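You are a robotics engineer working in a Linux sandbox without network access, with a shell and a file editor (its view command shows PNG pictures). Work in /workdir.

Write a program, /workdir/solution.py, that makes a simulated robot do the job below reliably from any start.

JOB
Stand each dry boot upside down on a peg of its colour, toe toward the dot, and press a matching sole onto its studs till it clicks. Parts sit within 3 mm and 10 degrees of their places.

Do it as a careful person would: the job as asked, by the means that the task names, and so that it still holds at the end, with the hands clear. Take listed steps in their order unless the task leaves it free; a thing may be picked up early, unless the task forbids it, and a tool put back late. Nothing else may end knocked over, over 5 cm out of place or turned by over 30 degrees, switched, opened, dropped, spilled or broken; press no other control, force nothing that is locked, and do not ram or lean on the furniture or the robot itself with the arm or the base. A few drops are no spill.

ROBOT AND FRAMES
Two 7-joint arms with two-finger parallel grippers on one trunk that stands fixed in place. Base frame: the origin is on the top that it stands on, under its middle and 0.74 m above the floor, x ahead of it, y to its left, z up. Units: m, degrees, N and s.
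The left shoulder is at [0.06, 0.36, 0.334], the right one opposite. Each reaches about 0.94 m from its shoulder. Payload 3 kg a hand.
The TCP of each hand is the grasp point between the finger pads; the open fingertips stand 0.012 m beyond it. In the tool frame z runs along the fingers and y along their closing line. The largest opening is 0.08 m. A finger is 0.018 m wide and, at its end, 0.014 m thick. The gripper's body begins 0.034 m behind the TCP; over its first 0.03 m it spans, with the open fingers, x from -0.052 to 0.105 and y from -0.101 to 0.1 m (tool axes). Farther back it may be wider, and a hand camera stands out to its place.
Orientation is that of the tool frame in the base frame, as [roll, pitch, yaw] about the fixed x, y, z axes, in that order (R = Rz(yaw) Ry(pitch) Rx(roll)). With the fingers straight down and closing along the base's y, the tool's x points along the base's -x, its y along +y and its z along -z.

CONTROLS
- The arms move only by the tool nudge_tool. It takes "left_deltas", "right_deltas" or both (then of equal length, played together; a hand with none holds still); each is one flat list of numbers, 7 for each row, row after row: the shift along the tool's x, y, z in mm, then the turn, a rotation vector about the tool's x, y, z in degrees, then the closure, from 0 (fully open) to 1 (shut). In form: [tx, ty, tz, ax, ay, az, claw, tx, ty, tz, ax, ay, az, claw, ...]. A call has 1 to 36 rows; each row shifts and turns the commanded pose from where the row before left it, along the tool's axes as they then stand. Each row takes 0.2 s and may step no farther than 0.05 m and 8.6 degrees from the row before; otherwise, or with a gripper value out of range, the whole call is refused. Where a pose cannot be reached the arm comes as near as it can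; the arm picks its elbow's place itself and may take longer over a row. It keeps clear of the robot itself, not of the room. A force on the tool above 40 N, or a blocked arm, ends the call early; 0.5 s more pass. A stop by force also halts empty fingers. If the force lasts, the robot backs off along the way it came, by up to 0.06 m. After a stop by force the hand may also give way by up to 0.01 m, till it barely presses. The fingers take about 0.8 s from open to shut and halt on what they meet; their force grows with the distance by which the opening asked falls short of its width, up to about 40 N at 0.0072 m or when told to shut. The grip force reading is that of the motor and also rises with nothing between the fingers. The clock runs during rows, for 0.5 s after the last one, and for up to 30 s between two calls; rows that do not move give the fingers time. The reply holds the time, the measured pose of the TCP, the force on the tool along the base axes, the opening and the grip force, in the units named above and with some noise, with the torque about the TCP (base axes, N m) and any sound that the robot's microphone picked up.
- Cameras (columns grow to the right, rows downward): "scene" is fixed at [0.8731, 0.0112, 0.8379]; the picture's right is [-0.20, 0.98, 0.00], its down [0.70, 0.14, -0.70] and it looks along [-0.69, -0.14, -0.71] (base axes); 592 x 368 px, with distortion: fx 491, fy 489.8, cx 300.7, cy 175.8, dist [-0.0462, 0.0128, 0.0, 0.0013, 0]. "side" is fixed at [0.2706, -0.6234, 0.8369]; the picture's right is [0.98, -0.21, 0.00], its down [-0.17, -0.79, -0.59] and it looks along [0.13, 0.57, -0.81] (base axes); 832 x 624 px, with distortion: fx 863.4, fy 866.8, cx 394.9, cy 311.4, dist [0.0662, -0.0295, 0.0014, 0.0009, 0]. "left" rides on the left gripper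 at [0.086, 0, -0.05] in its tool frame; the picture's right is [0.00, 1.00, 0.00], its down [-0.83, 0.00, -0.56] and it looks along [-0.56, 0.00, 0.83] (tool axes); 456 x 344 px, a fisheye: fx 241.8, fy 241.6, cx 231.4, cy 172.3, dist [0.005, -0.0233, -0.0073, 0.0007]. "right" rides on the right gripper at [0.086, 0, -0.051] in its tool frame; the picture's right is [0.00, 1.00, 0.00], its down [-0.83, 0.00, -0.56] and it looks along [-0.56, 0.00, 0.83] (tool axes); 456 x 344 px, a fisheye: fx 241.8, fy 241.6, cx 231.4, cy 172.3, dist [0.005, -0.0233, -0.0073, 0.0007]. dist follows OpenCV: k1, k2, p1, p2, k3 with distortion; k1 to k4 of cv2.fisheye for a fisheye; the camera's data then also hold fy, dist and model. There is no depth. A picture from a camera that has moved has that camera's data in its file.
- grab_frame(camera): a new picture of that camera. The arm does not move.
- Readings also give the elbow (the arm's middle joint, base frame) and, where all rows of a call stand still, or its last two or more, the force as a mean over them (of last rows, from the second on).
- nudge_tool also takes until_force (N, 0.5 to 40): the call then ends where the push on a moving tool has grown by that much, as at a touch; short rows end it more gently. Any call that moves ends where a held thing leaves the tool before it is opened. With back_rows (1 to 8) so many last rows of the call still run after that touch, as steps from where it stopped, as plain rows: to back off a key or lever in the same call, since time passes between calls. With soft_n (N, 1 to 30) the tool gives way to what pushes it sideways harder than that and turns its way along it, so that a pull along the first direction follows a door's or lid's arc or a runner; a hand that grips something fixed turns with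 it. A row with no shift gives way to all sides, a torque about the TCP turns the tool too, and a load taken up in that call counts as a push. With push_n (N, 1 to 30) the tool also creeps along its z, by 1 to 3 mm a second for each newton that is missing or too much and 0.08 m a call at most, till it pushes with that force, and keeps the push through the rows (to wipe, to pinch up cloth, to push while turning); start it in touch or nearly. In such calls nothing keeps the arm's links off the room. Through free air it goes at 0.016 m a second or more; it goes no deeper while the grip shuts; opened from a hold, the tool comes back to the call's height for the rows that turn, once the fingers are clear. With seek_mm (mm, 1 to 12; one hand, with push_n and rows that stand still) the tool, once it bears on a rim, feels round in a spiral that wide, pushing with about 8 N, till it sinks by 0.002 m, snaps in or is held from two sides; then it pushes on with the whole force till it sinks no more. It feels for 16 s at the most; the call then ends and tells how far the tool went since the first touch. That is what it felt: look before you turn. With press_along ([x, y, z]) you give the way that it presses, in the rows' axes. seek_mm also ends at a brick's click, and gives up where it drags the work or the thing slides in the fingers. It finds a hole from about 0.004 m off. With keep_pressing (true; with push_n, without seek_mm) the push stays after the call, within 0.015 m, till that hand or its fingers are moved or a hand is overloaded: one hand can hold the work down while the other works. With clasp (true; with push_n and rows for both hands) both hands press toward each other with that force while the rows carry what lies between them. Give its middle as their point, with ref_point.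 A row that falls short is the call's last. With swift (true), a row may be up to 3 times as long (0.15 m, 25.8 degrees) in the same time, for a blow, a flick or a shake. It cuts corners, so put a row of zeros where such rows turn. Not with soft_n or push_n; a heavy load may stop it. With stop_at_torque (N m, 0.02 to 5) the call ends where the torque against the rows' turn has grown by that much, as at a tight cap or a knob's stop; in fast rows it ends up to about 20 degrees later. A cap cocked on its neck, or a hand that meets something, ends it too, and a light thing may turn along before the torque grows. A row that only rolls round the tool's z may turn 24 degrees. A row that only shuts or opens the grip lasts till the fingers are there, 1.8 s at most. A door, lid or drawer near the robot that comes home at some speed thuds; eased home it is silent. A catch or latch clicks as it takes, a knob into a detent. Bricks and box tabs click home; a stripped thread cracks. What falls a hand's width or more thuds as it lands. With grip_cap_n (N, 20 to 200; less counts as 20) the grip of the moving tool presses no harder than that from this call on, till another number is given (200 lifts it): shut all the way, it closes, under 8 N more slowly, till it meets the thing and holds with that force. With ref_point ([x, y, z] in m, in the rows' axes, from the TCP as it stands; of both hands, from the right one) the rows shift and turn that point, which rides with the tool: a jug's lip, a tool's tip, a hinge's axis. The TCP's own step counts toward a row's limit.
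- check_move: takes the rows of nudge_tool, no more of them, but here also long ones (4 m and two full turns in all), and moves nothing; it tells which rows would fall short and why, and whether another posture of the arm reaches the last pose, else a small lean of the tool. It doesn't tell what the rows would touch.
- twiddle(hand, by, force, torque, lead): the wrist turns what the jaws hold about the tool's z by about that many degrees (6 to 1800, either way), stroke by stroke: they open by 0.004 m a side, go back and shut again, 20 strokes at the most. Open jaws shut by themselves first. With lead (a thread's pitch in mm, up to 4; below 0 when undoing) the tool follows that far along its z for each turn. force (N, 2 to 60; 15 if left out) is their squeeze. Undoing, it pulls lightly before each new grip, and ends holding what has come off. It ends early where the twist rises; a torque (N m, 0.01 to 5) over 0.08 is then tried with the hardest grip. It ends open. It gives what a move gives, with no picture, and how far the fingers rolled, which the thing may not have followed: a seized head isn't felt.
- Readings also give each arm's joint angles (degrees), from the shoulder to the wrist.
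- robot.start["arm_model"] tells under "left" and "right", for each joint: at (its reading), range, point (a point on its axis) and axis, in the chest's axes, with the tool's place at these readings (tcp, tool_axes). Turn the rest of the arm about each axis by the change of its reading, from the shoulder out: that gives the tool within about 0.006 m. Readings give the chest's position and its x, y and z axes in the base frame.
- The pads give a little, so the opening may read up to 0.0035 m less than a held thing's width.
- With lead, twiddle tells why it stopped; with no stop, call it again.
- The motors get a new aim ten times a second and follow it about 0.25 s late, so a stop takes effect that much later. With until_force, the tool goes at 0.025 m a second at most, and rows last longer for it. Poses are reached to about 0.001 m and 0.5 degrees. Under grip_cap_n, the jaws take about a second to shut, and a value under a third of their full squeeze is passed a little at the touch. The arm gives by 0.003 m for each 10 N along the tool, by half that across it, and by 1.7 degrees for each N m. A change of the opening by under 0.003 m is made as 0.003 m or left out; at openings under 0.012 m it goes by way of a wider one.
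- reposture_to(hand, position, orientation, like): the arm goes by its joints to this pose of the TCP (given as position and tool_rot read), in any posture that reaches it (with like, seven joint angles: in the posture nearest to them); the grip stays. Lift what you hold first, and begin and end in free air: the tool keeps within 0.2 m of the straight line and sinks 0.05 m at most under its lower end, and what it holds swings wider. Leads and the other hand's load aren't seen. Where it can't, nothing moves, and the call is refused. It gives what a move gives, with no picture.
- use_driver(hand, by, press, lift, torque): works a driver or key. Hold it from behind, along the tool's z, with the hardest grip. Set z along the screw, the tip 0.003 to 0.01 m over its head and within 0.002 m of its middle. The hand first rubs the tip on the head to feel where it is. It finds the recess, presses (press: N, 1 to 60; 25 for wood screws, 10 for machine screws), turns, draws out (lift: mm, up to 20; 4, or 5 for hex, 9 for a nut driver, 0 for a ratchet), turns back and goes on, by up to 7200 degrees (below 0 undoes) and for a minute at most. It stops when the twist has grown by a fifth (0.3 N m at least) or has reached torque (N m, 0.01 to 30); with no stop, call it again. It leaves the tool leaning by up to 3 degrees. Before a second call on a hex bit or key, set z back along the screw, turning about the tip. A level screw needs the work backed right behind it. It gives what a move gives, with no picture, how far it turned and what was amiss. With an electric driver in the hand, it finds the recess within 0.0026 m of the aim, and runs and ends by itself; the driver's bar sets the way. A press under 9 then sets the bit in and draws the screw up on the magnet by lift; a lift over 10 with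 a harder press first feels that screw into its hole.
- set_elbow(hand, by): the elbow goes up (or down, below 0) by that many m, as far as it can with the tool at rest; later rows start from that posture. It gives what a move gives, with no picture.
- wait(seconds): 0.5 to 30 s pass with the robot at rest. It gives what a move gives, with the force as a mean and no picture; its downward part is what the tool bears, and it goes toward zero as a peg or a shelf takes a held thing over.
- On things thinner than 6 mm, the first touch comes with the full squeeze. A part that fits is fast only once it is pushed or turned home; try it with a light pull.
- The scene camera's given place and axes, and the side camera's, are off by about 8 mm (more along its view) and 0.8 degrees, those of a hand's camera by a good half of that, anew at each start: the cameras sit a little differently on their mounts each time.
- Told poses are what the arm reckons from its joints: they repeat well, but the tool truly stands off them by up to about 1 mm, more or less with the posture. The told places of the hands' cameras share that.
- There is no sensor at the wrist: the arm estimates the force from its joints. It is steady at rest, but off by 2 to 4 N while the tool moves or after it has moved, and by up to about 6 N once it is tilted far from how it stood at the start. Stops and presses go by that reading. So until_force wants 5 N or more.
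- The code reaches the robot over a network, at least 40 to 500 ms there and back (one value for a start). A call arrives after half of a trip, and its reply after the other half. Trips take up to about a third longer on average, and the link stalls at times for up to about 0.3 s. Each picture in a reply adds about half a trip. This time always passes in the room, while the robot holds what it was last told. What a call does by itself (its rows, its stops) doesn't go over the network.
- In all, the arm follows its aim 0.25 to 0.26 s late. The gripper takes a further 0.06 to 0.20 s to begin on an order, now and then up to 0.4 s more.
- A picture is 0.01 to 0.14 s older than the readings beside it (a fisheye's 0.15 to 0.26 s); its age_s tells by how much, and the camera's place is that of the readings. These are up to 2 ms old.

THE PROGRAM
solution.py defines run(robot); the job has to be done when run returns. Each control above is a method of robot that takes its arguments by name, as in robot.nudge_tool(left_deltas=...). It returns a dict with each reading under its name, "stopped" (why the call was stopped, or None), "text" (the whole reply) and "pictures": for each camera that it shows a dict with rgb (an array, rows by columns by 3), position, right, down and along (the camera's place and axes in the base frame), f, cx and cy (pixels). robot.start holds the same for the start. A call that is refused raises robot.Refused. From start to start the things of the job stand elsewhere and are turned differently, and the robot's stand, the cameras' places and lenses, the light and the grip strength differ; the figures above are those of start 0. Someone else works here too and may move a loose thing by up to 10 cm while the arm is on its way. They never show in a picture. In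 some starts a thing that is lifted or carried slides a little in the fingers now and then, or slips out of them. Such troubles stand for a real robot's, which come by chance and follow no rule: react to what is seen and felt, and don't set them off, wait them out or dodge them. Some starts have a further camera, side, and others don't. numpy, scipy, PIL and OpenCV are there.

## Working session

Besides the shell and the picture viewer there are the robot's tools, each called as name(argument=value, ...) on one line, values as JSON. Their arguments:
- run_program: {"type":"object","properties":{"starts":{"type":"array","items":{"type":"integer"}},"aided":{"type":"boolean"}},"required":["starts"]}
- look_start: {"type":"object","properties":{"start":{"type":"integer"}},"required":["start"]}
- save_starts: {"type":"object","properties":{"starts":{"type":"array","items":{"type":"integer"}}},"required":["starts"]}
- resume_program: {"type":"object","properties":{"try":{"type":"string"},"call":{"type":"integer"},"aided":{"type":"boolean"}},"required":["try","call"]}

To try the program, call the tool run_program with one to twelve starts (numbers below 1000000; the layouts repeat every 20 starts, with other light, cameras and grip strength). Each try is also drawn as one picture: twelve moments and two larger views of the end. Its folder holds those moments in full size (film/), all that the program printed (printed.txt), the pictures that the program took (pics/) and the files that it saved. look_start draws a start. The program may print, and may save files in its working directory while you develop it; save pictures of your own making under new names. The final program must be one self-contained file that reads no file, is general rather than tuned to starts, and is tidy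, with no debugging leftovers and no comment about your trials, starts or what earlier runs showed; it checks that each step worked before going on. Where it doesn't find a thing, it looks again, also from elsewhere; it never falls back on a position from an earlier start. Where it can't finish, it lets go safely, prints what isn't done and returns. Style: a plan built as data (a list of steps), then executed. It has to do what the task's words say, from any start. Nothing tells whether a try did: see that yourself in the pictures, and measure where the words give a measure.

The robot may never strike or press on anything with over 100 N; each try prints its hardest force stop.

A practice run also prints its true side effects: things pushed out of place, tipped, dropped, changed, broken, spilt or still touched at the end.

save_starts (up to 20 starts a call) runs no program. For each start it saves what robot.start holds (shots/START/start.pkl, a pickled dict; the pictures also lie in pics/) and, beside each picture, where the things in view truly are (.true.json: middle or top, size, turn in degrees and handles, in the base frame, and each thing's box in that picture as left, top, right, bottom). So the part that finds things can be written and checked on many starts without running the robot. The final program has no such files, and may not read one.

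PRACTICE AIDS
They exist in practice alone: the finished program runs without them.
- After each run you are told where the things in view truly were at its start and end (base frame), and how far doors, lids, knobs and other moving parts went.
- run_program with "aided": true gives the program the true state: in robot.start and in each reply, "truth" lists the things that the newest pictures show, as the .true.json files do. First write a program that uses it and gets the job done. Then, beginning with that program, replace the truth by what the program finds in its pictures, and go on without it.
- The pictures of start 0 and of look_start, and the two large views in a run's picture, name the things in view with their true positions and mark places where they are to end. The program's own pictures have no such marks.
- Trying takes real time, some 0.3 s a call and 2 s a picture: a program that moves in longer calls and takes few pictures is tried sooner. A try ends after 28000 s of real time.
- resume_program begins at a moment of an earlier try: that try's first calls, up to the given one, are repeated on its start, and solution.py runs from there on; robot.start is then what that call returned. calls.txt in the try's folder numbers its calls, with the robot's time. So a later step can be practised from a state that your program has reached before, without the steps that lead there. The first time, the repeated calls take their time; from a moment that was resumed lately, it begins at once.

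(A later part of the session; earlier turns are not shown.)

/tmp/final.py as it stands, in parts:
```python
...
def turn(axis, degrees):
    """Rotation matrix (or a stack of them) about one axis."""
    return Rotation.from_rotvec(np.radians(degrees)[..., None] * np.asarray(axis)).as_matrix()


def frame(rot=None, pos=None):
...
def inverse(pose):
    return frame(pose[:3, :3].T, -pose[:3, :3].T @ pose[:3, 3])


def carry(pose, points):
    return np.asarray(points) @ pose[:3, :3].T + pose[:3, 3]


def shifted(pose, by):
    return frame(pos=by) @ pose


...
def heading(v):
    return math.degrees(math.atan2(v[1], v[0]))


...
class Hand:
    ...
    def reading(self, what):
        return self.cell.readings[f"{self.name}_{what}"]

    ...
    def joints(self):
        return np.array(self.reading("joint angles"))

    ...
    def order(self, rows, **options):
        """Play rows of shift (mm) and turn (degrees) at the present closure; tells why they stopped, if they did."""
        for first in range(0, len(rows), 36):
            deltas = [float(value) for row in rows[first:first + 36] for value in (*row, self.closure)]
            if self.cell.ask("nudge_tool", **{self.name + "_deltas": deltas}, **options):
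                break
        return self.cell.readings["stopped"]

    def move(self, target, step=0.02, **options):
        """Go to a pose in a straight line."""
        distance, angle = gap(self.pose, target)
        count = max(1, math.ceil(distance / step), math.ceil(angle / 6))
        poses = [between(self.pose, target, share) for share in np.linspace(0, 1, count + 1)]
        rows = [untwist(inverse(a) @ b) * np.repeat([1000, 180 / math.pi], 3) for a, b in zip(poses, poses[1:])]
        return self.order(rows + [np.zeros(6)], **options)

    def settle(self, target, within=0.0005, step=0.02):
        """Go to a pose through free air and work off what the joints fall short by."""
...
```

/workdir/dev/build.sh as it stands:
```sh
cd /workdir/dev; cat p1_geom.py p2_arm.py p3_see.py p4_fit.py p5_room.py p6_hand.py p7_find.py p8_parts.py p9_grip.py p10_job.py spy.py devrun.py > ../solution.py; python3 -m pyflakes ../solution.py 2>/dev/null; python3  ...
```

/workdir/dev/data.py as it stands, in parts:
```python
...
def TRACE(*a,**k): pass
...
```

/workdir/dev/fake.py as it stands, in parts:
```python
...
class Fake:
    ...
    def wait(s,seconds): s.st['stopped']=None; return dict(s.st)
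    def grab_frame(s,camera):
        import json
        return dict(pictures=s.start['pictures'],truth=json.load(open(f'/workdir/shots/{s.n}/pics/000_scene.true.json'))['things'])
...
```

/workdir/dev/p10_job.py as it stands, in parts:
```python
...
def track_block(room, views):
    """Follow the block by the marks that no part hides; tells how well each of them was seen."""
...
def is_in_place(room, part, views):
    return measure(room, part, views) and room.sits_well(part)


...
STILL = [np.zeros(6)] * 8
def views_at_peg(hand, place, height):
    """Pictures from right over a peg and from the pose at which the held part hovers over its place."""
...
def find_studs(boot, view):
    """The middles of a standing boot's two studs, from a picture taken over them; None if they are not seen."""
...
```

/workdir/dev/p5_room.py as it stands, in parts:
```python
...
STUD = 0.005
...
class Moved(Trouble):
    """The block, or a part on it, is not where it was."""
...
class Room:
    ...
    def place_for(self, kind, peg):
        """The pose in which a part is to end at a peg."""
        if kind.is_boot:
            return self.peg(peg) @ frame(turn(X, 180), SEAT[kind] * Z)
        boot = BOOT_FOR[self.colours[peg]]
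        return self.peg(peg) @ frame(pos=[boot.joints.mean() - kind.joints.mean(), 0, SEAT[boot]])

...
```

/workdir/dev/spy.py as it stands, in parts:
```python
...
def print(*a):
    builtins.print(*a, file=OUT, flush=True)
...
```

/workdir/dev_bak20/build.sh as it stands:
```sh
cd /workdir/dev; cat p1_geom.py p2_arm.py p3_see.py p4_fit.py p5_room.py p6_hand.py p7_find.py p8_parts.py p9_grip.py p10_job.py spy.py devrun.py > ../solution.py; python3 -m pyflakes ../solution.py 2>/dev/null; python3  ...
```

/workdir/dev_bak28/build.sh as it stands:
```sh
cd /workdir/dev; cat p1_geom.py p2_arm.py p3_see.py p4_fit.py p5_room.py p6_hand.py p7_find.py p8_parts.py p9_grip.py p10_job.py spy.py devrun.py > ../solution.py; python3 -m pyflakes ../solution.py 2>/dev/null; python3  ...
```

View /workdir/runs/032_start4089/pics/452_left.png

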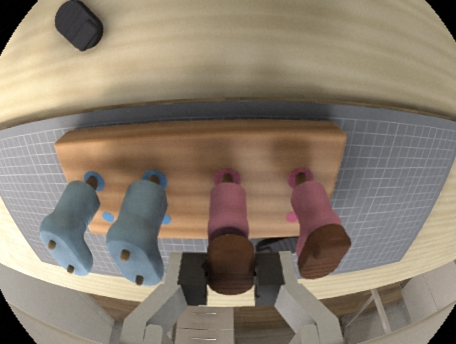

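View /workdir/runs/032_start4089/pics/454_side.png

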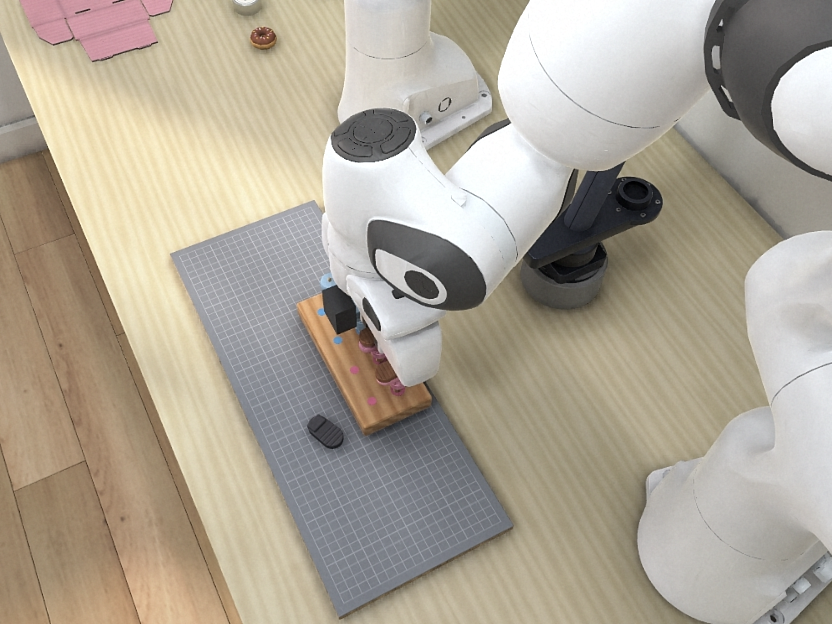

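```bash
cd /workdir; for i in 030 031 032; do echo == $i; cat runs/${i}_start4089/printed.txt | cut -c1-1500; done; cat runs/028_start4089/printed.txt; ls runs/028_start4089/pics | tail -50 | tr '\n' ' '
```

```text
== 030
{'stopped': 'stopped in row 3 (left hand): the force on the tool passed its limit at 311 N (the readings are from after the stop); the commanded pose is now the measured one', 't': 619.9, 'left_position': [0.2684, 0.0236, 0.099], 'left_tool_rot': [178.9, 0.2, 179.5], 'left_contact_force': [-3.1, -2.0, 1.0], 'left_mean force': [-9.86, 19.67, 50.29], 'left_moment': [0.49, -0.31, -0.07], 'left_opening': 0.0, 'left_grasp_force': 26.1, 'left_joint angles': [26.0, 5.2, 30.5, 156.3, -9.8, 20.3, 65.1], 'left_elbow': [0.131, 0.2791, 0.6422], "left joints allow a turn about the tool's z of": [310.0, -50.0], 'heard': 'thud'}
== 031
{'stopped': None, 't': 621.7, 'left_position': [0.2687, 0.0237, 0.1382], 'left_tool_rot': [179.4, -0.1, 179.4], 'left_contact_force': [-2.2, -0.2, 0.5], 'left_moment': [0.13, -0.35, -0.12], 'left_opening': 0.0, 'left_grasp_force': 26.1, 'left_joint angles': [26.1, -3.5, 32.9, 156.7, 3.8, 26.8, 54.9], 'left_elbow': [0.0851, 0.298, 0.6541], "left joints allow a turn about the tool's z of": [260.0, -60.0]}
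== 032
{'stopped': None, 't': 618.8, 'left_position': [0.2687, 0.0233, 0.1011], 'left_tool_rot': [179.4, -0.1, 179.4], 'left_contact_force': [-2.3, -1.0, 0.4], 'left_moment': [0.14, -0.27, 0.02], 'left_opening': 0.0195, 'left_grasp_force': 33.4, 'left_joint angles': [25.6, 4.7, 31.0, 156.4, -7.8, 20.2, 63.3], 'left_elbow': [0.1291, 0.28, 0.6431], "left joints allow a turn about the tool's z of": [310.0, -50.0]}
press a sole onto pink boot 2: the brown sole slipped out of the left hand
press a sole onto pink boot 2: the pink boot is not where it was
press a sole onto pink boot 2: the right arm was stopped on its way
while making ready again: no clear way for the right arm
press a sole onto pink boot 2: a hand is not free
while making ready again: no clear way for the right arm
press a sole onto pink boot 2: a hand is not free
press a sole onto blue boot 1: the blue boot is not where it was
press a sole onto blue boot 1: the blue boot does not stand on its peg
press a sole onto blue boot 1: the blue boot does not stand on its peg
press a sole onto blue boot 1: the blue boot does not stand on its peg
press a sole onto blue boot 1: the blue boot does not stand on its peg
press a sole onto blue boot 2: the blue boot does not stand on its peg
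press a sole onto blue boot 2: the blue boot does not stand on its peg
press a sole onto blue boot 2: the blue boot does not stand on its peg
press a sole onto blue boot 2: the blue boot slipped out of the right hand
press a sole onto blue boot 2: the blue boot does not stand on its peg
check the work: not in place: brown sole
check the work: not in place: brown sole
stand blue boot 1 on its peg: the blue boot does not stand on its peg
stand blue boot 1 on its peg: the blue boot does not stand on its peg
stand blue boot 2 on its peg: no loose blue boot was found
press a sole onto blue boot 1: the blue boot is not where it was
press a sole onto blue boot 1: the blue boot does not stand on its peg
press a sole onto blue boot 1: the blue boot slipped out of the right hand
press a sole onto blue boot 1: no loose blue boot was found
press a sole onto blue boot 2: no loose blue boot was found
check the work: not in place: brown sole, brown sole
check the work: not in place: brown sole, brown sole
check the work: not in place: brown sole, brown sole
check the work: not in place: brown sole, brown sole
check the work: not in place: brown sole, brown sole
not done: stand blue boot 2 on its peg; press a sole onto blue boot 1; press a sole onto blue boot 2; check the work
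886_left.json 886_left.png 889_left.json 889_left.png 892_left.json 892_left.png 895_left.json 895_left.png 900_right.json 900_right.png 903_right.json 903_right.png 906_right.json 906_right.png 909_right.json 909_right.png 914_left.json 914_left.png 918_left.json 918_left.png 921_left.json 921_left.png 927_right.json 927_right.png 930_right.json 930_right.png 934_right.json 934_right.png 941_right.json 941_right.png 950_right.json 950_right.png 953_right.json 953_right.png 958_right.json 958_right.png 964_right.json 964_right.png 968_right.json 968_right.png 971_left.json 971_left.png 974_left.json 974_left.png 985_left.json 985_left.png 990_left.json 990_left.png 993_left.json 993_left.png 
```

```bash
cd /workdir; cat > solution.py <<'EOF'
import numpy as np
def show(tag, r):
    print(tag, r['t'], r['left_position'], r['left_tool_rot'], r['left_contact_force'], r['left_opening'], r.get('heard'), r['stopped'])
def truth(r):
    for t in r.get('truth') or []:
        if 'pink' in str(t) or 'brown' in str(t): print('   ', t)
def run(robot):
    show('start', robot.start)
    robot.wait(seconds=0.5)
    truth(robot.grab_frame(camera='left'))
    for i in range(14):
        r = robot.nudge_tool(left_deltas=[0,0,0.3,0,0,0,1.0])
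        show(i, r)
        if r['stopped'] or r['left_contact_force'][2] > 8: break
    truth(robot.grab_frame(camera='left'))
EOF
```

```text
(no output)
```

resume_program(try="028_start4089", call=404, aided=true)

```text
start 4089: the program ran to its end; ended at 632 s after 17 calls; force stops 0; side effects: sole is still touched; picture: runs/033_start4089/film.png
truly, at the start (base frame, m): dry blue boot middle [0.272, -0.204, 0.02], turned 17.0 degrees; dry blue boot middle [0.366, 0.138, 0.02], turned -120.0 degrees; dry pink boot middle [0.368, -0.136, 0.018], turned 66.0 degrees; dry pink boot middle [0.278, 0.203, 0.018], turned 106.0 degrees; large black sole middle [0.355, 0.067, 0.015], turned -157.0 degrees; large black sole middle [0.163, -0.073, 0.006], turned -50.0 degrees; small brown sole middle [0.174, 0.156, 0.006], turned -139.0 degrees; small brown sole middle [0.374, -0.027, 0.015], turned -44.0 degrees; small work board middle [0.325, 0.0, 0.005], turned 90.0 degrees
truly, at the end (base frame, m): dry blue boot middle [0.273, -0.065, 0.072], turned 90.0 degrees; dry blue boot middle [0.273, -0.022, 0.072], turned 90.0 degrees; dry pink boot middle [0.271, 0.022, 0.068], turned 89.0 degrees; dry pink boot middle [0.272, 0.066, 0.068], turned 90.0 degrees; large black sole middle [0.355, 0.067, 0.015], turned -157.0 degrees; large black sole middle [0.163, -0.073, 0.006], turned -50.0 degrees; small brown sole middle [0.271, 0.023, 0.089], turned 89.0 degrees; small brown sole middle [0.274, 0.067, 0.086], turned 90.0 degrees; peg block middle [0.277, 0.0, 0.04], turned 90.0 degrees; small work board middle [0.325, 0.0, 0.005], turned 90.0 degrees
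] [179.4, -0.1, 179.4] [-2.3, -1.0, 0.4] 0.0195 None None
    {'name': 'dry pink boot', 'centre': [0.272, 0.022, 0.068], 'size': [0.018, 0.036, 0.036], 'yaw': 89.0, 'tilt': 0, 'foot_top_z': [0.05, 0.086]}
    {'name': 'dry pink boot', 'centre': [0.272, 0.066, 0.068], 'size': [0.018, 0.036, 0.036], 'yaw': 90.0, 'tilt': 4, 'foot_top_z': [0.049, 0.087]}
    {'name': 'small brown sole', 'centre': [0.271, 0.023, 0.093], 'size': [0.02, 0.037, 0.011], 'yaw': 89.0, 'tilt': 0, 'foot_top_z': [0.087, 0.098]}
    {'name': 'small brown sole', 'centre': [0.274, 0.067, 0.086], 'size': [0.02, 0.037, 0.011], 'yaw': 90.0, 'tilt': 4, 'foot_top_z': [0.079, 0.093]}
0 621.0 [0.2688, 0.0233, 0.1011] [179.4, -0.1, 179.4] [-2.5, -1.0, 0.2] 0.0195 None None
1 621.8 [0.2688, 0.0233, 0.1011] [179.4, -0.1, 179.4] [-2.3, -1.1, 0.2] 0.0195 None None
2 622.6 [0.2686, 0.0226, 0.1004] [179.5, -0.1, 179.4] [-2.9, -1.5, 0.1] 0.0195 None None
3 623.5 [0.2686, 0.0227, 0.1004] [179.4, -0.1, 179.4] [-2.9, -1.6, 0.0] 0.0195 None None
4 624.3 [0.2683, 0.0228, 0.0992] [179.4, -0.1, 179.3] [-3.8, -1.3, 1.9] 0.0195 None None
5 625.1 [0.2684, 0.0228, 0.0993] [179.4, -0.1, 179.4] [-3.9, -1.3, 1.9] 0.0195 None None
6 626.0 [0.2684, 0.0228, 0.0993] [179.4, -0.1, 179.4] [-3.8, -1.3, 1.8] 0.0195 None None
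7 626.8 [0.2684, 0.0228, 0.0993] [179.4, -0.1, 179.4] [-3.9, -1.3, 1.9] 0.0195 None None
8 627.6 [0.2682, 0.0228, 0.0982] [179.4, -0.1, 179.3] [-3.1, -0.4, 1.6] 0.0195 None None
9 628.5 [0.2683, 0.0228, 0.0983] [179.4, -0.1, 179.4] [-3.0, -0.6, 1.4] 0.0195 None None
10 629.3 [0.2683, 0.0228, 0.0983] [179.4, -0.1, 179.4] [-3.1, -0.6, 1.3] 0.0195 None None
11 630.1 [0.2683, 0.0226, 0.0972] [179.4, -0.1, 179.4] [-4.2, -0.3, 0.0] 0.0195 None None
12 631.0 [0.2684, 0.0226, 0.0973] [179.4, -0.1, 179.4] [-4.1, -0.3, -0.1] 0.0195 None None
13 631.8 [0.2684, 0.0226, 0.0973] [179.4, -0.1, 179.4] [-4.2, -0.4, -0.1] 0.0195 None None
    {'name': 'dry pink boot', 'centre': [0.271, 0.022, 0.068], 'size': [0.018, 0.036, 0.036], 'yaw': 89.0, 'tilt': 2, 'foot_top_z': [0.05, 0.087]}
    {'name': 'dry pink boot', 'centre': [0.272, 0.066, 0.068], 'size': [0.018, 0.036, 0.036], 'yaw': 90.0, 'tilt': 4, 'foot_top_z': [0.049, 0.087]}
    {'name': 'small brown sole', 'centre': [0.271, 0.023, 0.089], 'size': [0.02, 0.037, 0.011], 'yaw': 89.0, 'tilt': 0, 'foot_top_z': [0.083, 0.095]}
    {'name': 'small brown sole', 'centre': [0.274, 0.067, 0.086], 'size': [0.02, 0.037, 0.011], 'yaw': 90.0, 'tilt': 4, 'foot_top_z': [0.079, 0.093]}
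```

```bash
cd /workdir; cat > dev/touch_probe.py <<'EOF'
import numpy as np
from scipy.spatial.transform import Rotation
MODE = 'fast'
SEED = 0
def pose(r):
    return Rotation.from_euler('xyz', r['left_tool_rot'], degrees=True).as_matrix(), np.array(r['left_position'])
def run(robot):
    r = robot.start
    R0, p0 = pose(r)
    rng = np.random.default_rng(SEED)
    def go(p, n=1):
        nonlocal r
        R, q = pose(r)
        d = 1000 * R.T @ (p - q) / n
        w = Rotation.from_matrix(R.T @ R0).as_rotvec(degrees=True) / n
        r = robot.nudge_tool(left_deltas=[*map(float, d), *map(float, w), 1.0] * n + [0] * 6 + [1.0])
    for i in range(30):
        off = np.r_[rng.uniform(-0.0012, 0.0012, 2), 0]
        go(p0 + [0, 0, 0.003], 2); go(p0 + off); go(p0 + off)
        a = pose(r)[1] - p0
        if MODE == 'fast':
            r = robot.nudge_tool(left_deltas=([0] * 6 + [1.0]) * 4, push_n=7)
        elif MODE == 'soft':
            r = robot.nudge_tool(left_deltas=([0] * 6 + [1.0]) * 8, push_n=3)
        else:
            r = robot.nudge_tool(left_deltas=[0, 0, 0.5, 0, 0, 0, 1.0] * 10, until_force=6)
        print(i, (a * 1000).round(1), ((pose(r)[1] - p0) * 1000).round(1), r['left_contact_force'], r['left_opening'], r.get('heard'), (r['stopped'] or '')[:90])
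        if r.get('heard') or r['left_opening'] < 0.01: break
EOF
cp dev/touch_probe.py solution.py
```

```text
(no output)
```

resume_program(try="028_start4089", call=404)

```text
start 4089: the program ran to its end; ended at 761 s after 120 calls; force stops 0; side effects: sole is still touched; picture: runs/034_start4089/film.png
truly, at the start (base frame, m): dry blue boot middle [0.272, -0.204, 0.02], turned 17.0 degrees; dry blue boot middle [0.366, 0.138, 0.02], turned -120.0 degrees; dry pink boot middle [0.368, -0.136, 0.018], turned 66.0 degrees; dry pink boot middle [0.278, 0.203, 0.018], turned 106.0 degrees; large black sole middle [0.355, 0.067, 0.015], turned -157.0 degrees; large black sole middle [0.163, -0.073, 0.006], turned -50.0 degrees; small brown sole middle [0.174, 0.156, 0.006], turned -139.0 degrees; small brown sole middle [0.374, -0.027, 0.015], turned -44.0 degrees; small work board middle [0.325, 0.0, 0.005], turned 90.0 degrees
truly, at the end (base frame, m): dry blue boot middle [0.273, -0.065, 0.072], turned 90.0 degrees; dry blue boot middle [0.274, -0.022, 0.072], turned 90.0 degrees; dry pink boot middle [0.272, 0.022, 0.067], turned 89.0 degrees; dry pink boot middle [0.272, 0.066, 0.068], turned 90.0 degrees; large black sole middle [0.355, 0.067, 0.015], turned -157.0 degrees; large black sole middle [0.163, -0.073, 0.006], turned -50.0 degrees; small brown sole middle [0.273, 0.022, 0.087], turned 90.0 degrees; small brown sole middle [0.274, 0.067, 0.086], turned 90.0 degrees; peg block middle [0.277, 0.0, 0.04], turned 90.0 degrees; small work board middle [0.325, 0.0, 0.005], turned 90.0 degrees
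0 [0.8 0.  0.1] [ 0.8 -0.6 -5.3] [-2.1, -0.8, 7.0] 0.0195 None 
1 [-0.8 -1.7 -0.5] [-0.5 -1.8 -2.8] [-0.9, 0.1, 5.9] 0.0195 None 
2 [0.7 1.1 0.4] [ 0.1  0.7 -2.4] [-4.7, -1.6, 6.2] 0.0195 None 
3 [ 0.7  0.2 -0.1] [ 0.4 -0.1 -5. ] [-4.6, -0.6, 4.5] 0.0195 None 
4 [0.  1.6 0. ] [ 0.   0.5 -5.4] [-1.5, -1.3, 4.5] 0.0195 None 
5 [ 0.7 -1.5 -0.5] [ 0.9 -1.7 -5.6] [-4.9, 2.7, 5.3] 0.0195 None 
6 [ 0.8 -1.   0.1] [ 0.6 -1.7 -5.5] [-2.3, 1.6, 8.1] 0.0195 None 
7 [ 1.  -1.1 -0.3] [ 0.7 -1.2 -5.3] [-4.4, -1.2, 3.6] 0.0195 None 
8 [1.4 0.1 0.3] [ 0.7 -0.3 -5.4] [-4.3, -2.9, 3.7] 0.0195 None 
9 [-0.6 -0.3  0. ] [-0.1 -0.7 -5.5] [-2.1, -1.1, 5.3] 0.0195 None 
10 [-1.4 -1.   0. ] [-0.3 -1.9 -5.5] [-3.9, -0.1, 5.4] 0.0195 None 
11 [0.  0.3 0. ] [ 0.4 -0.2 -5.5] [-1.7, -0.7, 5.9] 0.0195 None 
12 [ 0.5 -0.1  0. ] [ 0.7 -0.7 -5.7] [-4.1, -1.2, 9.4] 0.0195 None 
13 [1.4 1.1 0.3] [ 0.8  0.4 -4.7] [-5.0, -2.7, 5.5] 0.0195 None 
14 [ 0.5 -0.1  0.3] [ 0.6  0.  -5.3] [-2.0, -1.5, 7.2] 0.0195 None 
15 [ 0.9 -0.2  0. ] [ 0.6 -0.6 -5.5] [-1.9, -0.1, 3.9] 0.0195 None 
16 [-0.9  1.5 -0.7] [-0.6  0.3 -4.9] [-1.6, -0.2, 6.3] 0.0195 None 
17 [ 0.7 -0.4 -0.2] [ 1.3 -0.8 -2.5] [-2.1, -0.9, 6.4] 0.0195 None 
18 [ 0.6  0.9 -0.4] [ 0.6  0.2 -5.3] [-3.0, 0.0, 4.7] 0.0195 None 
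19 [ 1.5 -0.1  0.3] [ 1.  -0.6 -5.3] [-2.4, 0.9, 3.1] 0.0195 None 
20 [ 0.2 -0.3  0.7] [ 0.8 -1.5 -5.8] [-3.3, -0.2, 6.6] 0.0195 None 
21 [0.5 0.4 0.4] [ 1.2 -0.6 -5.7] [-4.0, -0.6, 9.2] 0.0195 None 
22 [-0.1  1.1  0.6] [-0.2  0.6 -5. ] [-3.9, -2.1, 2.9] 0.0195 None 
23 [-0.3 -0.1  0. ] [-0.5 -0.4 -5.3] [-0.2, -1.4, 4.5] 0.0195 None 
24 [-1.2  1.1 -0.4] [-1.   0.1 -4.7] [-2.7, -2.9, 1.8] 0.0195 None 
25 [ 0.7 -0.3 -0.2] [ 0.5 -0.2 -4.5] [-3.7, -1.5, 1.0] 0.0195 None 
26 [ 1.  -1.2  0.1] [ 1.  -1.9 -5.9] [-4.2, 0.5, 8.4] 0.0195 None 
27 [-0.3 -0.9 -0.1] [ 0.1 -1.5 -5.8] [-1.5, -0.1, 7.7] 0.0195 None 
28 [ 0.  -0.3 -0.2] [ 0.  -0.5 -5.4] [-2.8, -1.0, 4.1] 0.0195 None 
29 [-1.  -1.   0.1] [-0.6 -1.2 -5.5] [0.3, -0.2, 6.1] 0.0195 None
```

```bash
cd /workdir; cat > solution.py <<'EOF'
import numpy as np
def run(robot):
    for i in range(1):
        r = robot.nudge_tool(left_deltas=([0] * 6 + [1.0]) * 8, push_n=7)
        print(r['text'])
EOF
```

```text
(no output)
```

resume_program(try="028_start4089", call=404)

```text
start 4089: the program ran to its end; ended at 620 s after 1 calls; force stops 1, the hardest at 311 N; side effects: none; picture: runs/035_start4089/film.png
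truly, at the start (base frame, m): dry blue boot middle [0.272, -0.204, 0.02], turned 17.0 degrees; dry blue boot middle [0.366, 0.138, 0.02], turned -120.0 degrees; dry pink boot middle [0.368, -0.136, 0.018], turned 66.0 degrees; dry pink boot middle [0.278, 0.203, 0.018], turned 106.0 degrees; large black sole middle [0.355, 0.067, 0.015], turned -157.0 degrees; large black sole middle [0.163, -0.073, 0.006], turned -50.0 degrees; small brown sole middle [0.174, 0.156, 0.006], turned -139.0 degrees; small brown sole middle [0.374, -0.027, 0.015], turned -44.0 degrees; small work board middle [0.325, 0.0, 0.005], turned 90.0 degrees
truly, at the end (base frame, m): dry blue boot middle [0.273, -0.065, 0.072], turned 90.0 degrees; dry blue boot middle [0.273, -0.022, 0.072], turned 90.0 degrees; dry pink boot middle [0.271, 0.019, 0.068], turned 58.0 degrees; dry pink boot middle [0.271, 0.064, 0.068], turned 71.0 degrees; large black sole middle [0.355, 0.067, 0.015], turned -157.0 degrees; large black sole middle [0.163, -0.073, 0.006], turned -50.0 degrees; small brown sole middle [0.454, 0.116, 0.016], turned 129.0 degrees; small brown sole middle [0.272, 0.064, 0.086], turned 71.0 degrees; peg block middle [0.277, 0.0, 0.04], turned 90.0 degrees; small work board middle [0.325, 0.0, 0.005], turned 90.0 degrees
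t: 619.9
left_position: [0.2685, 0.0237, 0.0988]
left_tool_rot: [178.9, 0.2, 179.5]
left_contact_force: [-3.1, -2.0, 1.0]
left_mean force: [-9.86, 19.67, 50.29]
left_moment: [0.49, -0.31, -0.07]
left_opening: 0.0
left_grasp_force: 26.0
left_joint angles: [26.0, 5.2, 30.5, 156.3, -9.8, 20.3, 65.1]
left_elbow: [0.1308, 0.2791, 0.6419]
right_position: [0.4404, -0.5196, 0.3603]
right_tool_rot: [-179.9, 0.0, 160.0]
right_contact_force: [-0.6, -0.9, -0.8]
right_mean force: [-1.23, -0.93, 1.47]
right_moment: [0.11, -0.03, 0.03]
right_opening: 0.0294
right_grasp_force: 0.0
right_joint angles: [-24.0, -24.9, 1.1, 140.0, 0.5, 64.8, -3.1]
right_elbow: [0.007, -0.3349, 0.6551]
left joints allow a turn about the tool's z of: [310.0, -50.0]
chest position: [-0.0, -0.0, 0.3341]
chest axes: [[1.0, 0.0, 0.0], [0.0, 1.0, 0.0], [0.0, 0.0, 1.0]]
heard: thud
stops so far: 1, the hardest at 311 N
stopped in row 3 (left hand): the force on the tool passed its limit at 311 N (the readings are from after the stop); the commanded pose is now the measured one
```

```bash
cd /workdir; cat > solution.py <<'EOF'
def run(robot):
    r = robot.nudge_tool(left_deltas=([0] * 6 + [1.0]) * 8, push_n=7.3)
    print(r['left_position'], r['left_opening'], r['stopped'])
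EOF
```

```text
(no output)
```

resume_program(try="028_start4089", call=404)

```text
start 4089: the program ran to its end; ended at 620 s after 1 calls; force stops 1, the hardest at 311 N; side effects: none; picture: runs/036_start4089/film.png
truly, at the start (base frame, m): dry blue boot middle [0.272, -0.204, 0.02], turned 17.0 degrees; dry blue boot middle [0.366, 0.138, 0.02], turned -120.0 degrees; dry pink boot middle [0.368, -0.136, 0.018], turned 66.0 degrees; dry pink boot middle [0.278, 0.203, 0.018], turned 106.0 degrees; large black sole middle [0.355, 0.067, 0.015], turned -157.0 degrees; large black sole middle [0.163, -0.073, 0.006], turned -50.0 degrees; small brown sole middle [0.174, 0.156, 0.006], turned -139.0 degrees; small brown sole middle [0.374, -0.027, 0.015], turned -44.0 degrees; small work board middle [0.325, 0.0, 0.005], turned 90.0 degrees
truly, at the end (base frame, m): dry blue boot middle [0.273, -0.065, 0.072], turned 90.0 degrees; dry blue boot middle [0.273, -0.022, 0.072], turned 90.0 degrees; dry pink boot middle [0.271, 0.019, 0.068], turned 58.0 degrees; dry pink boot middle [0.271, 0.064, 0.068], turned 71.0 degrees; large black sole middle [0.355, 0.067, 0.015], turned -157.0 degrees; large black sole middle [0.163, -0.073, 0.006], turned -50.0 degrees; small brown sole middle [0.454, 0.116, 0.016], turned 129.0 degrees; small brown sole middle [0.272, 0.064, 0.086], turned 71.0 degrees; peg block middle [0.277, 0.0, 0.04], turned 90.0 degrees; small work board middle [0.325, 0.0, 0.005], turned 90.0 degrees
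[0.2685, 0.0237, 0.0988] 0.0 stopped in row 3 (left hand): the force on the tool passed its limit at 311 N (the readings are from after the stop); the commanded pose is now the measured one
```

```bash
cd /workdir; sed -i 's/push_n=7.3/push_n=6.6/' solution.py
```

```text
(no output)
```

resume_program(try="028_start4089", call=404)

```text
start 4089: the program ran to its end; ended at 621 s after 1 calls; force stops 0; side effects: sole is still touched; picture: runs/037_start4089/film.png
truly, at the start (base frame, m): dry blue boot middle [0.272, -0.204, 0.02], turned 17.0 degrees; dry blue boot middle [0.366, 0.138, 0.02], turned -120.0 degrees; dry pink boot middle [0.368, -0.136, 0.018], turned 66.0 degrees; dry pink boot middle [0.278, 0.203, 0.018], turned 106.0 degrees; large black sole middle [0.355, 0.067, 0.015], turned -157.0 degrees; large black sole middle [0.163, -0.073, 0.006], turned -50.0 degrees; small brown sole middle [0.174, 0.156, 0.006], turned -139.0 degrees; small brown sole middle [0.374, -0.027, 0.015], turned -44.0 degrees; small work board middle [0.325, 0.0, 0.005], turned 90.0 degrees
truly, at the end (base frame, m): dry blue boot middle [0.273, -0.065, 0.072], turned 90.0 degrees; dry blue boot middle [0.273, -0.022, 0.072], turned 90.0 degrees; dry pink boot middle [0.271, 0.022, 0.068], turned 90.0 degrees; dry pink boot middle [0.272, 0.066, 0.068], turned 90.0 degrees; large black sole middle [0.355, 0.067, 0.015], turned -157.0 degrees; large black sole middle [0.163, -0.073, 0.006], turned -50.0 degrees; small brown sole middle [0.271, 0.023, 0.088], turned 89.0 degrees; small brown sole middle [0.274, 0.067, 0.086], turned 90.0 degrees; peg block middle [0.277, 0.0, 0.04], turned 90.0 degrees; small work board middle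 [0.325, 0.0, 0.005], turned 90.0 degrees
[0.2692, 0.0227, 0.0958] 0.0195 None
```

```bash
cd /workdir; sed -i 's/push_n=6.6/push_n=3/' solution.py
```

```text
(no output)
```

resume_program(try="028_start4089", call=404)

```text
start 4089: the program ran to its end; ended at 621 s after 1 calls; force stops 0; side effects: sole is still touched; picture: runs/038_start4089/film.png
truly, at the start (base frame, m): dry blue boot middle [0.272, -0.204, 0.02], turned 17.0 degrees; dry blue boot middle [0.366, 0.138, 0.02], turned -120.0 degrees; dry pink boot middle [0.368, -0.136, 0.018], turned 66.0 degrees; dry pink boot middle [0.278, 0.203, 0.018], turned 106.0 degrees; large black sole middle [0.355, 0.067, 0.015], turned -157.0 degrees; large black sole middle [0.163, -0.073, 0.006], turned -50.0 degrees; small brown sole middle [0.174, 0.156, 0.006], turned -139.0 degrees; small brown sole middle [0.374, -0.027, 0.015], turned -44.0 degrees; small work board middle [0.325, 0.0, 0.005], turned 90.0 degrees
truly, at the end (base frame, m): dry blue boot middle [0.273, -0.065, 0.072], turned 90.0 degrees; dry blue boot middle [0.273, -0.022, 0.072], turned 90.0 degrees; dry pink boot middle [0.271, 0.023, 0.068], turned 90.0 degrees; dry pink boot middle [0.272, 0.066, 0.068], turned 90.0 degrees; large black sole middle [0.355, 0.067, 0.015], turned -157.0 degrees; large black sole middle [0.163, -0.073, 0.006], turned -50.0 degrees; small brown sole middle [0.271, 0.023, 0.088], turned 89.0 degrees; small brown sole middle [0.274, 0.067, 0.086], turned 90.0 degrees; peg block middle [0.277, 0.0, 0.04], turned 90.0 degrees; small work board middle [0.325, 0.0, 0.005], turned 90.0 degrees
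[0.2692, 0.0229, 0.0959] 0.0195 None
```

```bash
cd /workdir; cat > dev/touch_probe.py <<'EOF'
import numpy as np, time
from scipy.spatial.transform import Rotation
MODE = 'fast'
SEED = 1
COUNT = 400
def pose(r):
    return Rotation.from_euler('xyz', r['left_tool_rot'], degrees=True).as_matrix(), np.array(r['left_position'])
def run(robot):
    r = robot.start
    R0, p0 = pose(r)
    rng = np.random.default_rng(SEED)
    t0 = time.time(); ontop = 0
    for i in range(COUNT):
        off = np.r_[rng.uniform(-0.0013, 0.0013, 2), 0]
        R, q = pose(r)
        w = Rotation.from_matrix(R.T @ R0).as_rotvec(degrees=True)
        up = 1000 * R.T @ np.r_[0, 0, p0[2] + 0.001 - q[2]] / 2
        over = 1000 * R.T @ np.r_[(p0 + off - q)[:2], -0.001]
        r = robot.nudge_tool(left_deltas=[float(v) for v in [*up, 0, 0, 0, 1, *up, 0, 0, 0, 1, *over, *w, 1]])
        if r['stopped']: print(i, 'lift', r['stopped'][:90])
        a = pose(r)[1] - p0
        if MODE == 'fast':
            r = robot.nudge_tool(left_deltas=([0] * 6 + [1.0]) * 4, push_n=7)
        else:
            r = robot.nudge_tool(left_deltas=[0, 0, 0.5, 0, 0, 0, 1.0] * 10, until_force=6)
        ontop += pose(r)[1][2] - p0[2] > -0.0035
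        if r.get('heard') or r['left_opening'] < 0.01 or 'limit' in (r['stopped'] or ''):
            print(i, (a * 1000).round(1), ((pose(r)[1] - p0) * 1000).round(1), r['left_contact_force'], r['left_opening'], r.get('heard'), (r['stopped'] or '')[:90])
            if r.get('heard') or r['left_opening'] < 0.01: break
    print('touches', i + 1, 'on top', ontop, round(time.time() - t0))
EOF
cp dev/touch_probe.py solution.py
```

```text
(no output)
```

resume_program(try="028_start4089", call=404)

```text
start 4089: the program ran to its end; ended at 664 s after 34 calls; force stops 1, the hardest at 49 N; side effects: sole on the floor; new boot is still touched; picture: runs/039_start4089/film.png
truly, at the start (base frame, m): dry blue boot middle [0.272, -0.204, 0.02], turned 17.0 degrees; dry blue boot middle [0.366, 0.138, 0.02], turned -120.0 degrees; dry pink boot middle [0.368, -0.136, 0.018], turned 66.0 degrees; dry pink boot middle [0.278, 0.203, 0.018], turned 106.0 degrees; large black sole middle [0.355, 0.067, 0.015], turned -157.0 degrees; large black sole middle [0.163, -0.073, 0.006], turned -50.0 degrees; small brown sole middle [0.174, 0.156, 0.006], turned -139.0 degrees; small brown sole middle [0.374, -0.027, 0.015], turned -44.0 degrees; small work board middle [0.325, 0.0, 0.005], turned 90.0 degrees
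truly, at the end (base frame, m): dry blue boot middle [0.273, -0.065, 0.072], turned 90.0 degrees; dry blue boot middle [0.273, -0.022, 0.072], turned 90.0 degrees; dry pink boot middle [0.271, 0.025, 0.068], turned 114.0 degrees; dry pink boot middle [0.272, 0.066, 0.068], turned 90.0 degrees; large black sole middle [0.355, 0.067, 0.015], turned -157.0 degrees; large black sole middle [0.163, -0.073, 0.006], turned -50.0 degrees; small brown sole middle [0.494, 0.036, 0.023], turned -178.0 degrees; small brown sole middle [0.274, 0.067, 0.086], turned 90.0 degrees; peg block middle [0.277, 0.0, 0.04], turned 90.0 degrees; small work board middle [0.325, 0.0, 0.005], turned 90.0 degrees
16 [ 0.3  1.  -1.6] [ 0.2 -0.3 -3.3] [-2.7, -2.8, 1.6] 0.0 None stopped in row 4 (left hand): the force on the tool passed its limit at 49 N (the readings
touches 17 on top 13 113
```

```bash
cd /workdir; cat > dev/touch_probe.py <<'EOF'
import numpy as np, time
from scipy.spatial.transform import Rotation
MODE = 'fast'
SEED = 1
COUNT = 60
def pose(r):
    return Rotation.from_euler('xyz', r['left_tool_rot'], degrees=True).as_matrix(), np.array(r['left_position'])
def run(robot):
    r = robot.start
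    R0, p0 = pose(r)
    rng = np.random.default_rng(SEED)
    t0 = time.time(); log = ''
    def go(p, n=1):
        nonlocal r
        R, q = pose(r)
        d = 1000 * R.T @ (p - q) / n
        w = Rotation.from_matrix(R.T @ R0).as_rotvec(degrees=True) / n
        r = robot.nudge_tool(left_deltas=[*map(float, d), *map(float, w), 1.0] * n)
    for i in range(COUNT):
        off = np.r_[rng.uniform(-0.002, 0.002, 2), 0]
        go(np.r_[pose(r)[1][:2], p0[2] + 0.004], 2); go(p0 + off)
        a = pose(r)[1] - p0
        if MODE == 'fast':
            r = robot.nudge_tool(left_deltas=([0] * 6 + [1.0]) * 5, push_n=7)
        elif MODE == 'soft':
            r = robot.nudge_tool(left_deltas=([0] * 6 + [1.0]) * 5, push_n=3)
        else:
            r = robot.nudge_tool(left_deltas=[0, 0, 0.75, 0, 0, 0, 1.0] * 7, until_force=5)
        log += 'T' if pose(r)[1][2] - p0[2] > -0.0035 else '.'
        if r.get('heard') or r['left_opening'] < 0.01 or 'limit' in (r['stopped'] or ''):
            print(i, (a * 1000).round(1), ((pose(r)[1] - p0) * 1000).round(1), r['left_contact_force'], r['left_opening'], r.get('heard'), (r['stopped'] or '')[:90])
            if r.get('heard') or r['left_opening'] < 0.01: break
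    print(MODE, SEED, 'touches', i + 1, log, round(time.time() - t0))
EOF
cp dev/touch_probe.py solution.py
```

```text
(no output)
```

resume_program(try="028_start4089", call=404)

```text
start 4089: the program ran to its end; ended at 830 s after 180 calls; force stops 0; side effects: sole is still touched; picture: runs/040_start4089/film.png
truly, at the start (base frame, m): dry blue boot middle [0.272, -0.204, 0.02], turned 17.0 degrees; dry blue boot middle [0.366, 0.138, 0.02], turned -120.0 degrees; dry pink boot middle [0.368, -0.136, 0.018], turned 66.0 degrees; dry pink boot middle [0.278, 0.203, 0.018], turned 106.0 degrees; large black sole middle [0.355, 0.067, 0.015], turned -157.0 degrees; large black sole middle [0.163, -0.073, 0.006], turned -50.0 degrees; small brown sole middle [0.174, 0.156, 0.006], turned -139.0 degrees; small brown sole middle [0.374, -0.027, 0.015], turned -44.0 degrees; small work board middle [0.325, 0.0, 0.005], turned 90.0 degrees
truly, at the end (base frame, m): dry blue boot middle [0.274, -0.067, 0.072], turned 90.0 degrees; dry blue boot middle [0.274, -0.023, 0.072], turned 90.0 degrees; dry pink boot middle [0.273, 0.019, 0.067], turned 74.0 degrees; dry pink boot middle [0.273, 0.065, 0.068], turned 90.0 degrees; large black sole middle [0.355, 0.067, 0.015], turned -157.0 degrees; large black sole middle [0.163, -0.073, 0.006], turned -50.0 degrees; small brown sole middle [0.272, 0.023, 0.091], turned 89.0 degrees; small brown sole middle [0.274, 0.066, 0.086], turned 90.0 degrees; peg block middle [0.278, -0.001, 0.04], turned 90.0 degrees; small work board middle [0.325, 0.0, 0.005], turned 90.0 degrees
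fast 1 touches 60 TT..TTTTTTTTTTTTTTTTTTTTTTTTTTTTTTTTTTTTTTTTTTTTTTTTTTTTTTTT 413
```

```bash
cd /workdir; sed "s/^MODE = .*/MODE = 'slow'/" dev/touch_probe.py > solution.py
```

```text
(no output)
```

resume_program(try="028_start4089", call=404)

```text
start 4089: the program ran to its end; ended at 850 s after 180 calls; force stops 0; side effects: sole is still touched; picture: runs/041_start4089/film.png
truly, at the start (base frame, m): dry blue boot middle [0.272, -0.204, 0.02], turned 17.0 degrees; dry blue boot middle [0.366, 0.138, 0.02], turned -120.0 degrees; dry pink boot middle [0.368, -0.136, 0.018], turned 66.0 degrees; dry pink boot middle [0.278, 0.203, 0.018], turned 106.0 degrees; large black sole middle [0.355, 0.067, 0.015], turned -157.0 degrees; large black sole middle [0.163, -0.073, 0.006], turned -50.0 degrees; small brown sole middle [0.174, 0.156, 0.006], turned -139.0 degrees; small brown sole middle [0.374, -0.027, 0.015], turned -44.0 degrees; small work board middle [0.325, 0.0, 0.005], turned 90.0 degrees
truly, at the end (base frame, m): dry blue boot middle [0.273, -0.065, 0.072], turned 90.0 degrees; dry blue boot middle [0.273, -0.021, 0.072], turned 90.0 degrees; dry pink boot middle [0.271, 0.021, 0.067], turned 79.0 degrees; dry pink boot middle [0.272, 0.067, 0.068], turned 90.0 degrees; large black sole middle [0.354, 0.067, 0.015], turned -157.0 degrees; large black sole middle [0.163, -0.073, 0.006], turned -50.0 degrees; small brown sole middle [0.272, 0.023, 0.091], turned 90.0 degrees; small brown sole middle [0.273, 0.067, 0.086], turned 90.0 degrees; peg block middle [0.277, 0.001, 0.04], turned 90.0 degrees; small work board middle [0.325, 0.0, 0.005], turned 90.0 degrees
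slow 1 touches 60 TT....T....T..T..TT.......TT..T..T.TTTT.T.T....TTTTTTTTTTTTT 471
```

```bash
cd /workdir; cat > dev/hack_touch.py <<'EOF'
_set_on_studs = set_on_studs
RNG = np.random.default_rng(5)
TESTED = {}
def test_touches(hand, boot):
    cell, room, kind = hand.cell, hand.cell.room, hand.part.kind
    place = room.place_for(kind, boot.peg)
    views = views_at_peg(hand, place, 0.035)
    track_block(room, views)
    if not is_in_place(room, boot, views):
        raise Moved(f"the {boot.kind.name} is not where it was")
    studs = find_studs(boot, views[0]) or carry(boot.pose, np.outer(boot.kind.joints, X) - STUD / 2 * Z)
    rot = turn(Z, heading(studs[1] - studs[0]))
    middle = np.r_[np.mean(studs, 0)[:2], place[2, 3]]
    seat = frame(rot, middle - rot @ (kind.joints.mean() * X)) @ inverse(hand.hold)
    hand.settle(shifted(seat, (STUD + 0.008) * Z), 0.001)
    tops = 0
    cell.clicked = False
    for _ in range(8):
        off = np.r_[RNG.uniform(-0.0013, 0.0013, 2), 0]
        mode = 'FS'[RNG.integers(2)]
        hand.move(shifted(seat, off + (STUD + 0.002) * Z))
        a = (hand.pose - seat)[:3, 3] * 1000
        try:
            if mode == 'F':
                hand.order(STILL[:4], push_n=7)
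            else:
                hand.move(shifted(seat, off + 0.002 * Z), 0.0005, until_force=5)
        finally:
            b = (hand.pose - seat)[:3, 3] * 1000
            TRACE("TEST", mode, kind.name, a, b, hand.reading("contact_force"), cell.readings.get('heard'), (cell.readings['stopped'] or '')[:90])
        if cell.clicked:
            return True
        tops = tops + 1 if b[2] > 4 else 0
        hand.move(shifted(hand.pose, (0.010 - b[2] / 1000) * Z), 0.004)
        if tops > 1:
            break
    hand.move(shifted(seat, 0.035 * Z), 0.008)
    return False
def set_on_studs(hand, boot):
    while TESTED.get(boot.peg, 0) < 3:
        TESTED[boot.peg] = TESTED.get(boot.peg, 0) + 1
        if test_touches(hand, boot):
            hand.order(STILL, push_n=13)
            return True
    return _set_on_studs(hand, boot)
EOF
bash dev/build.sh; cat dev/hack_touch.py >> solution.py; python3 -m py_compile solution.py
```

```text
(no output)
```

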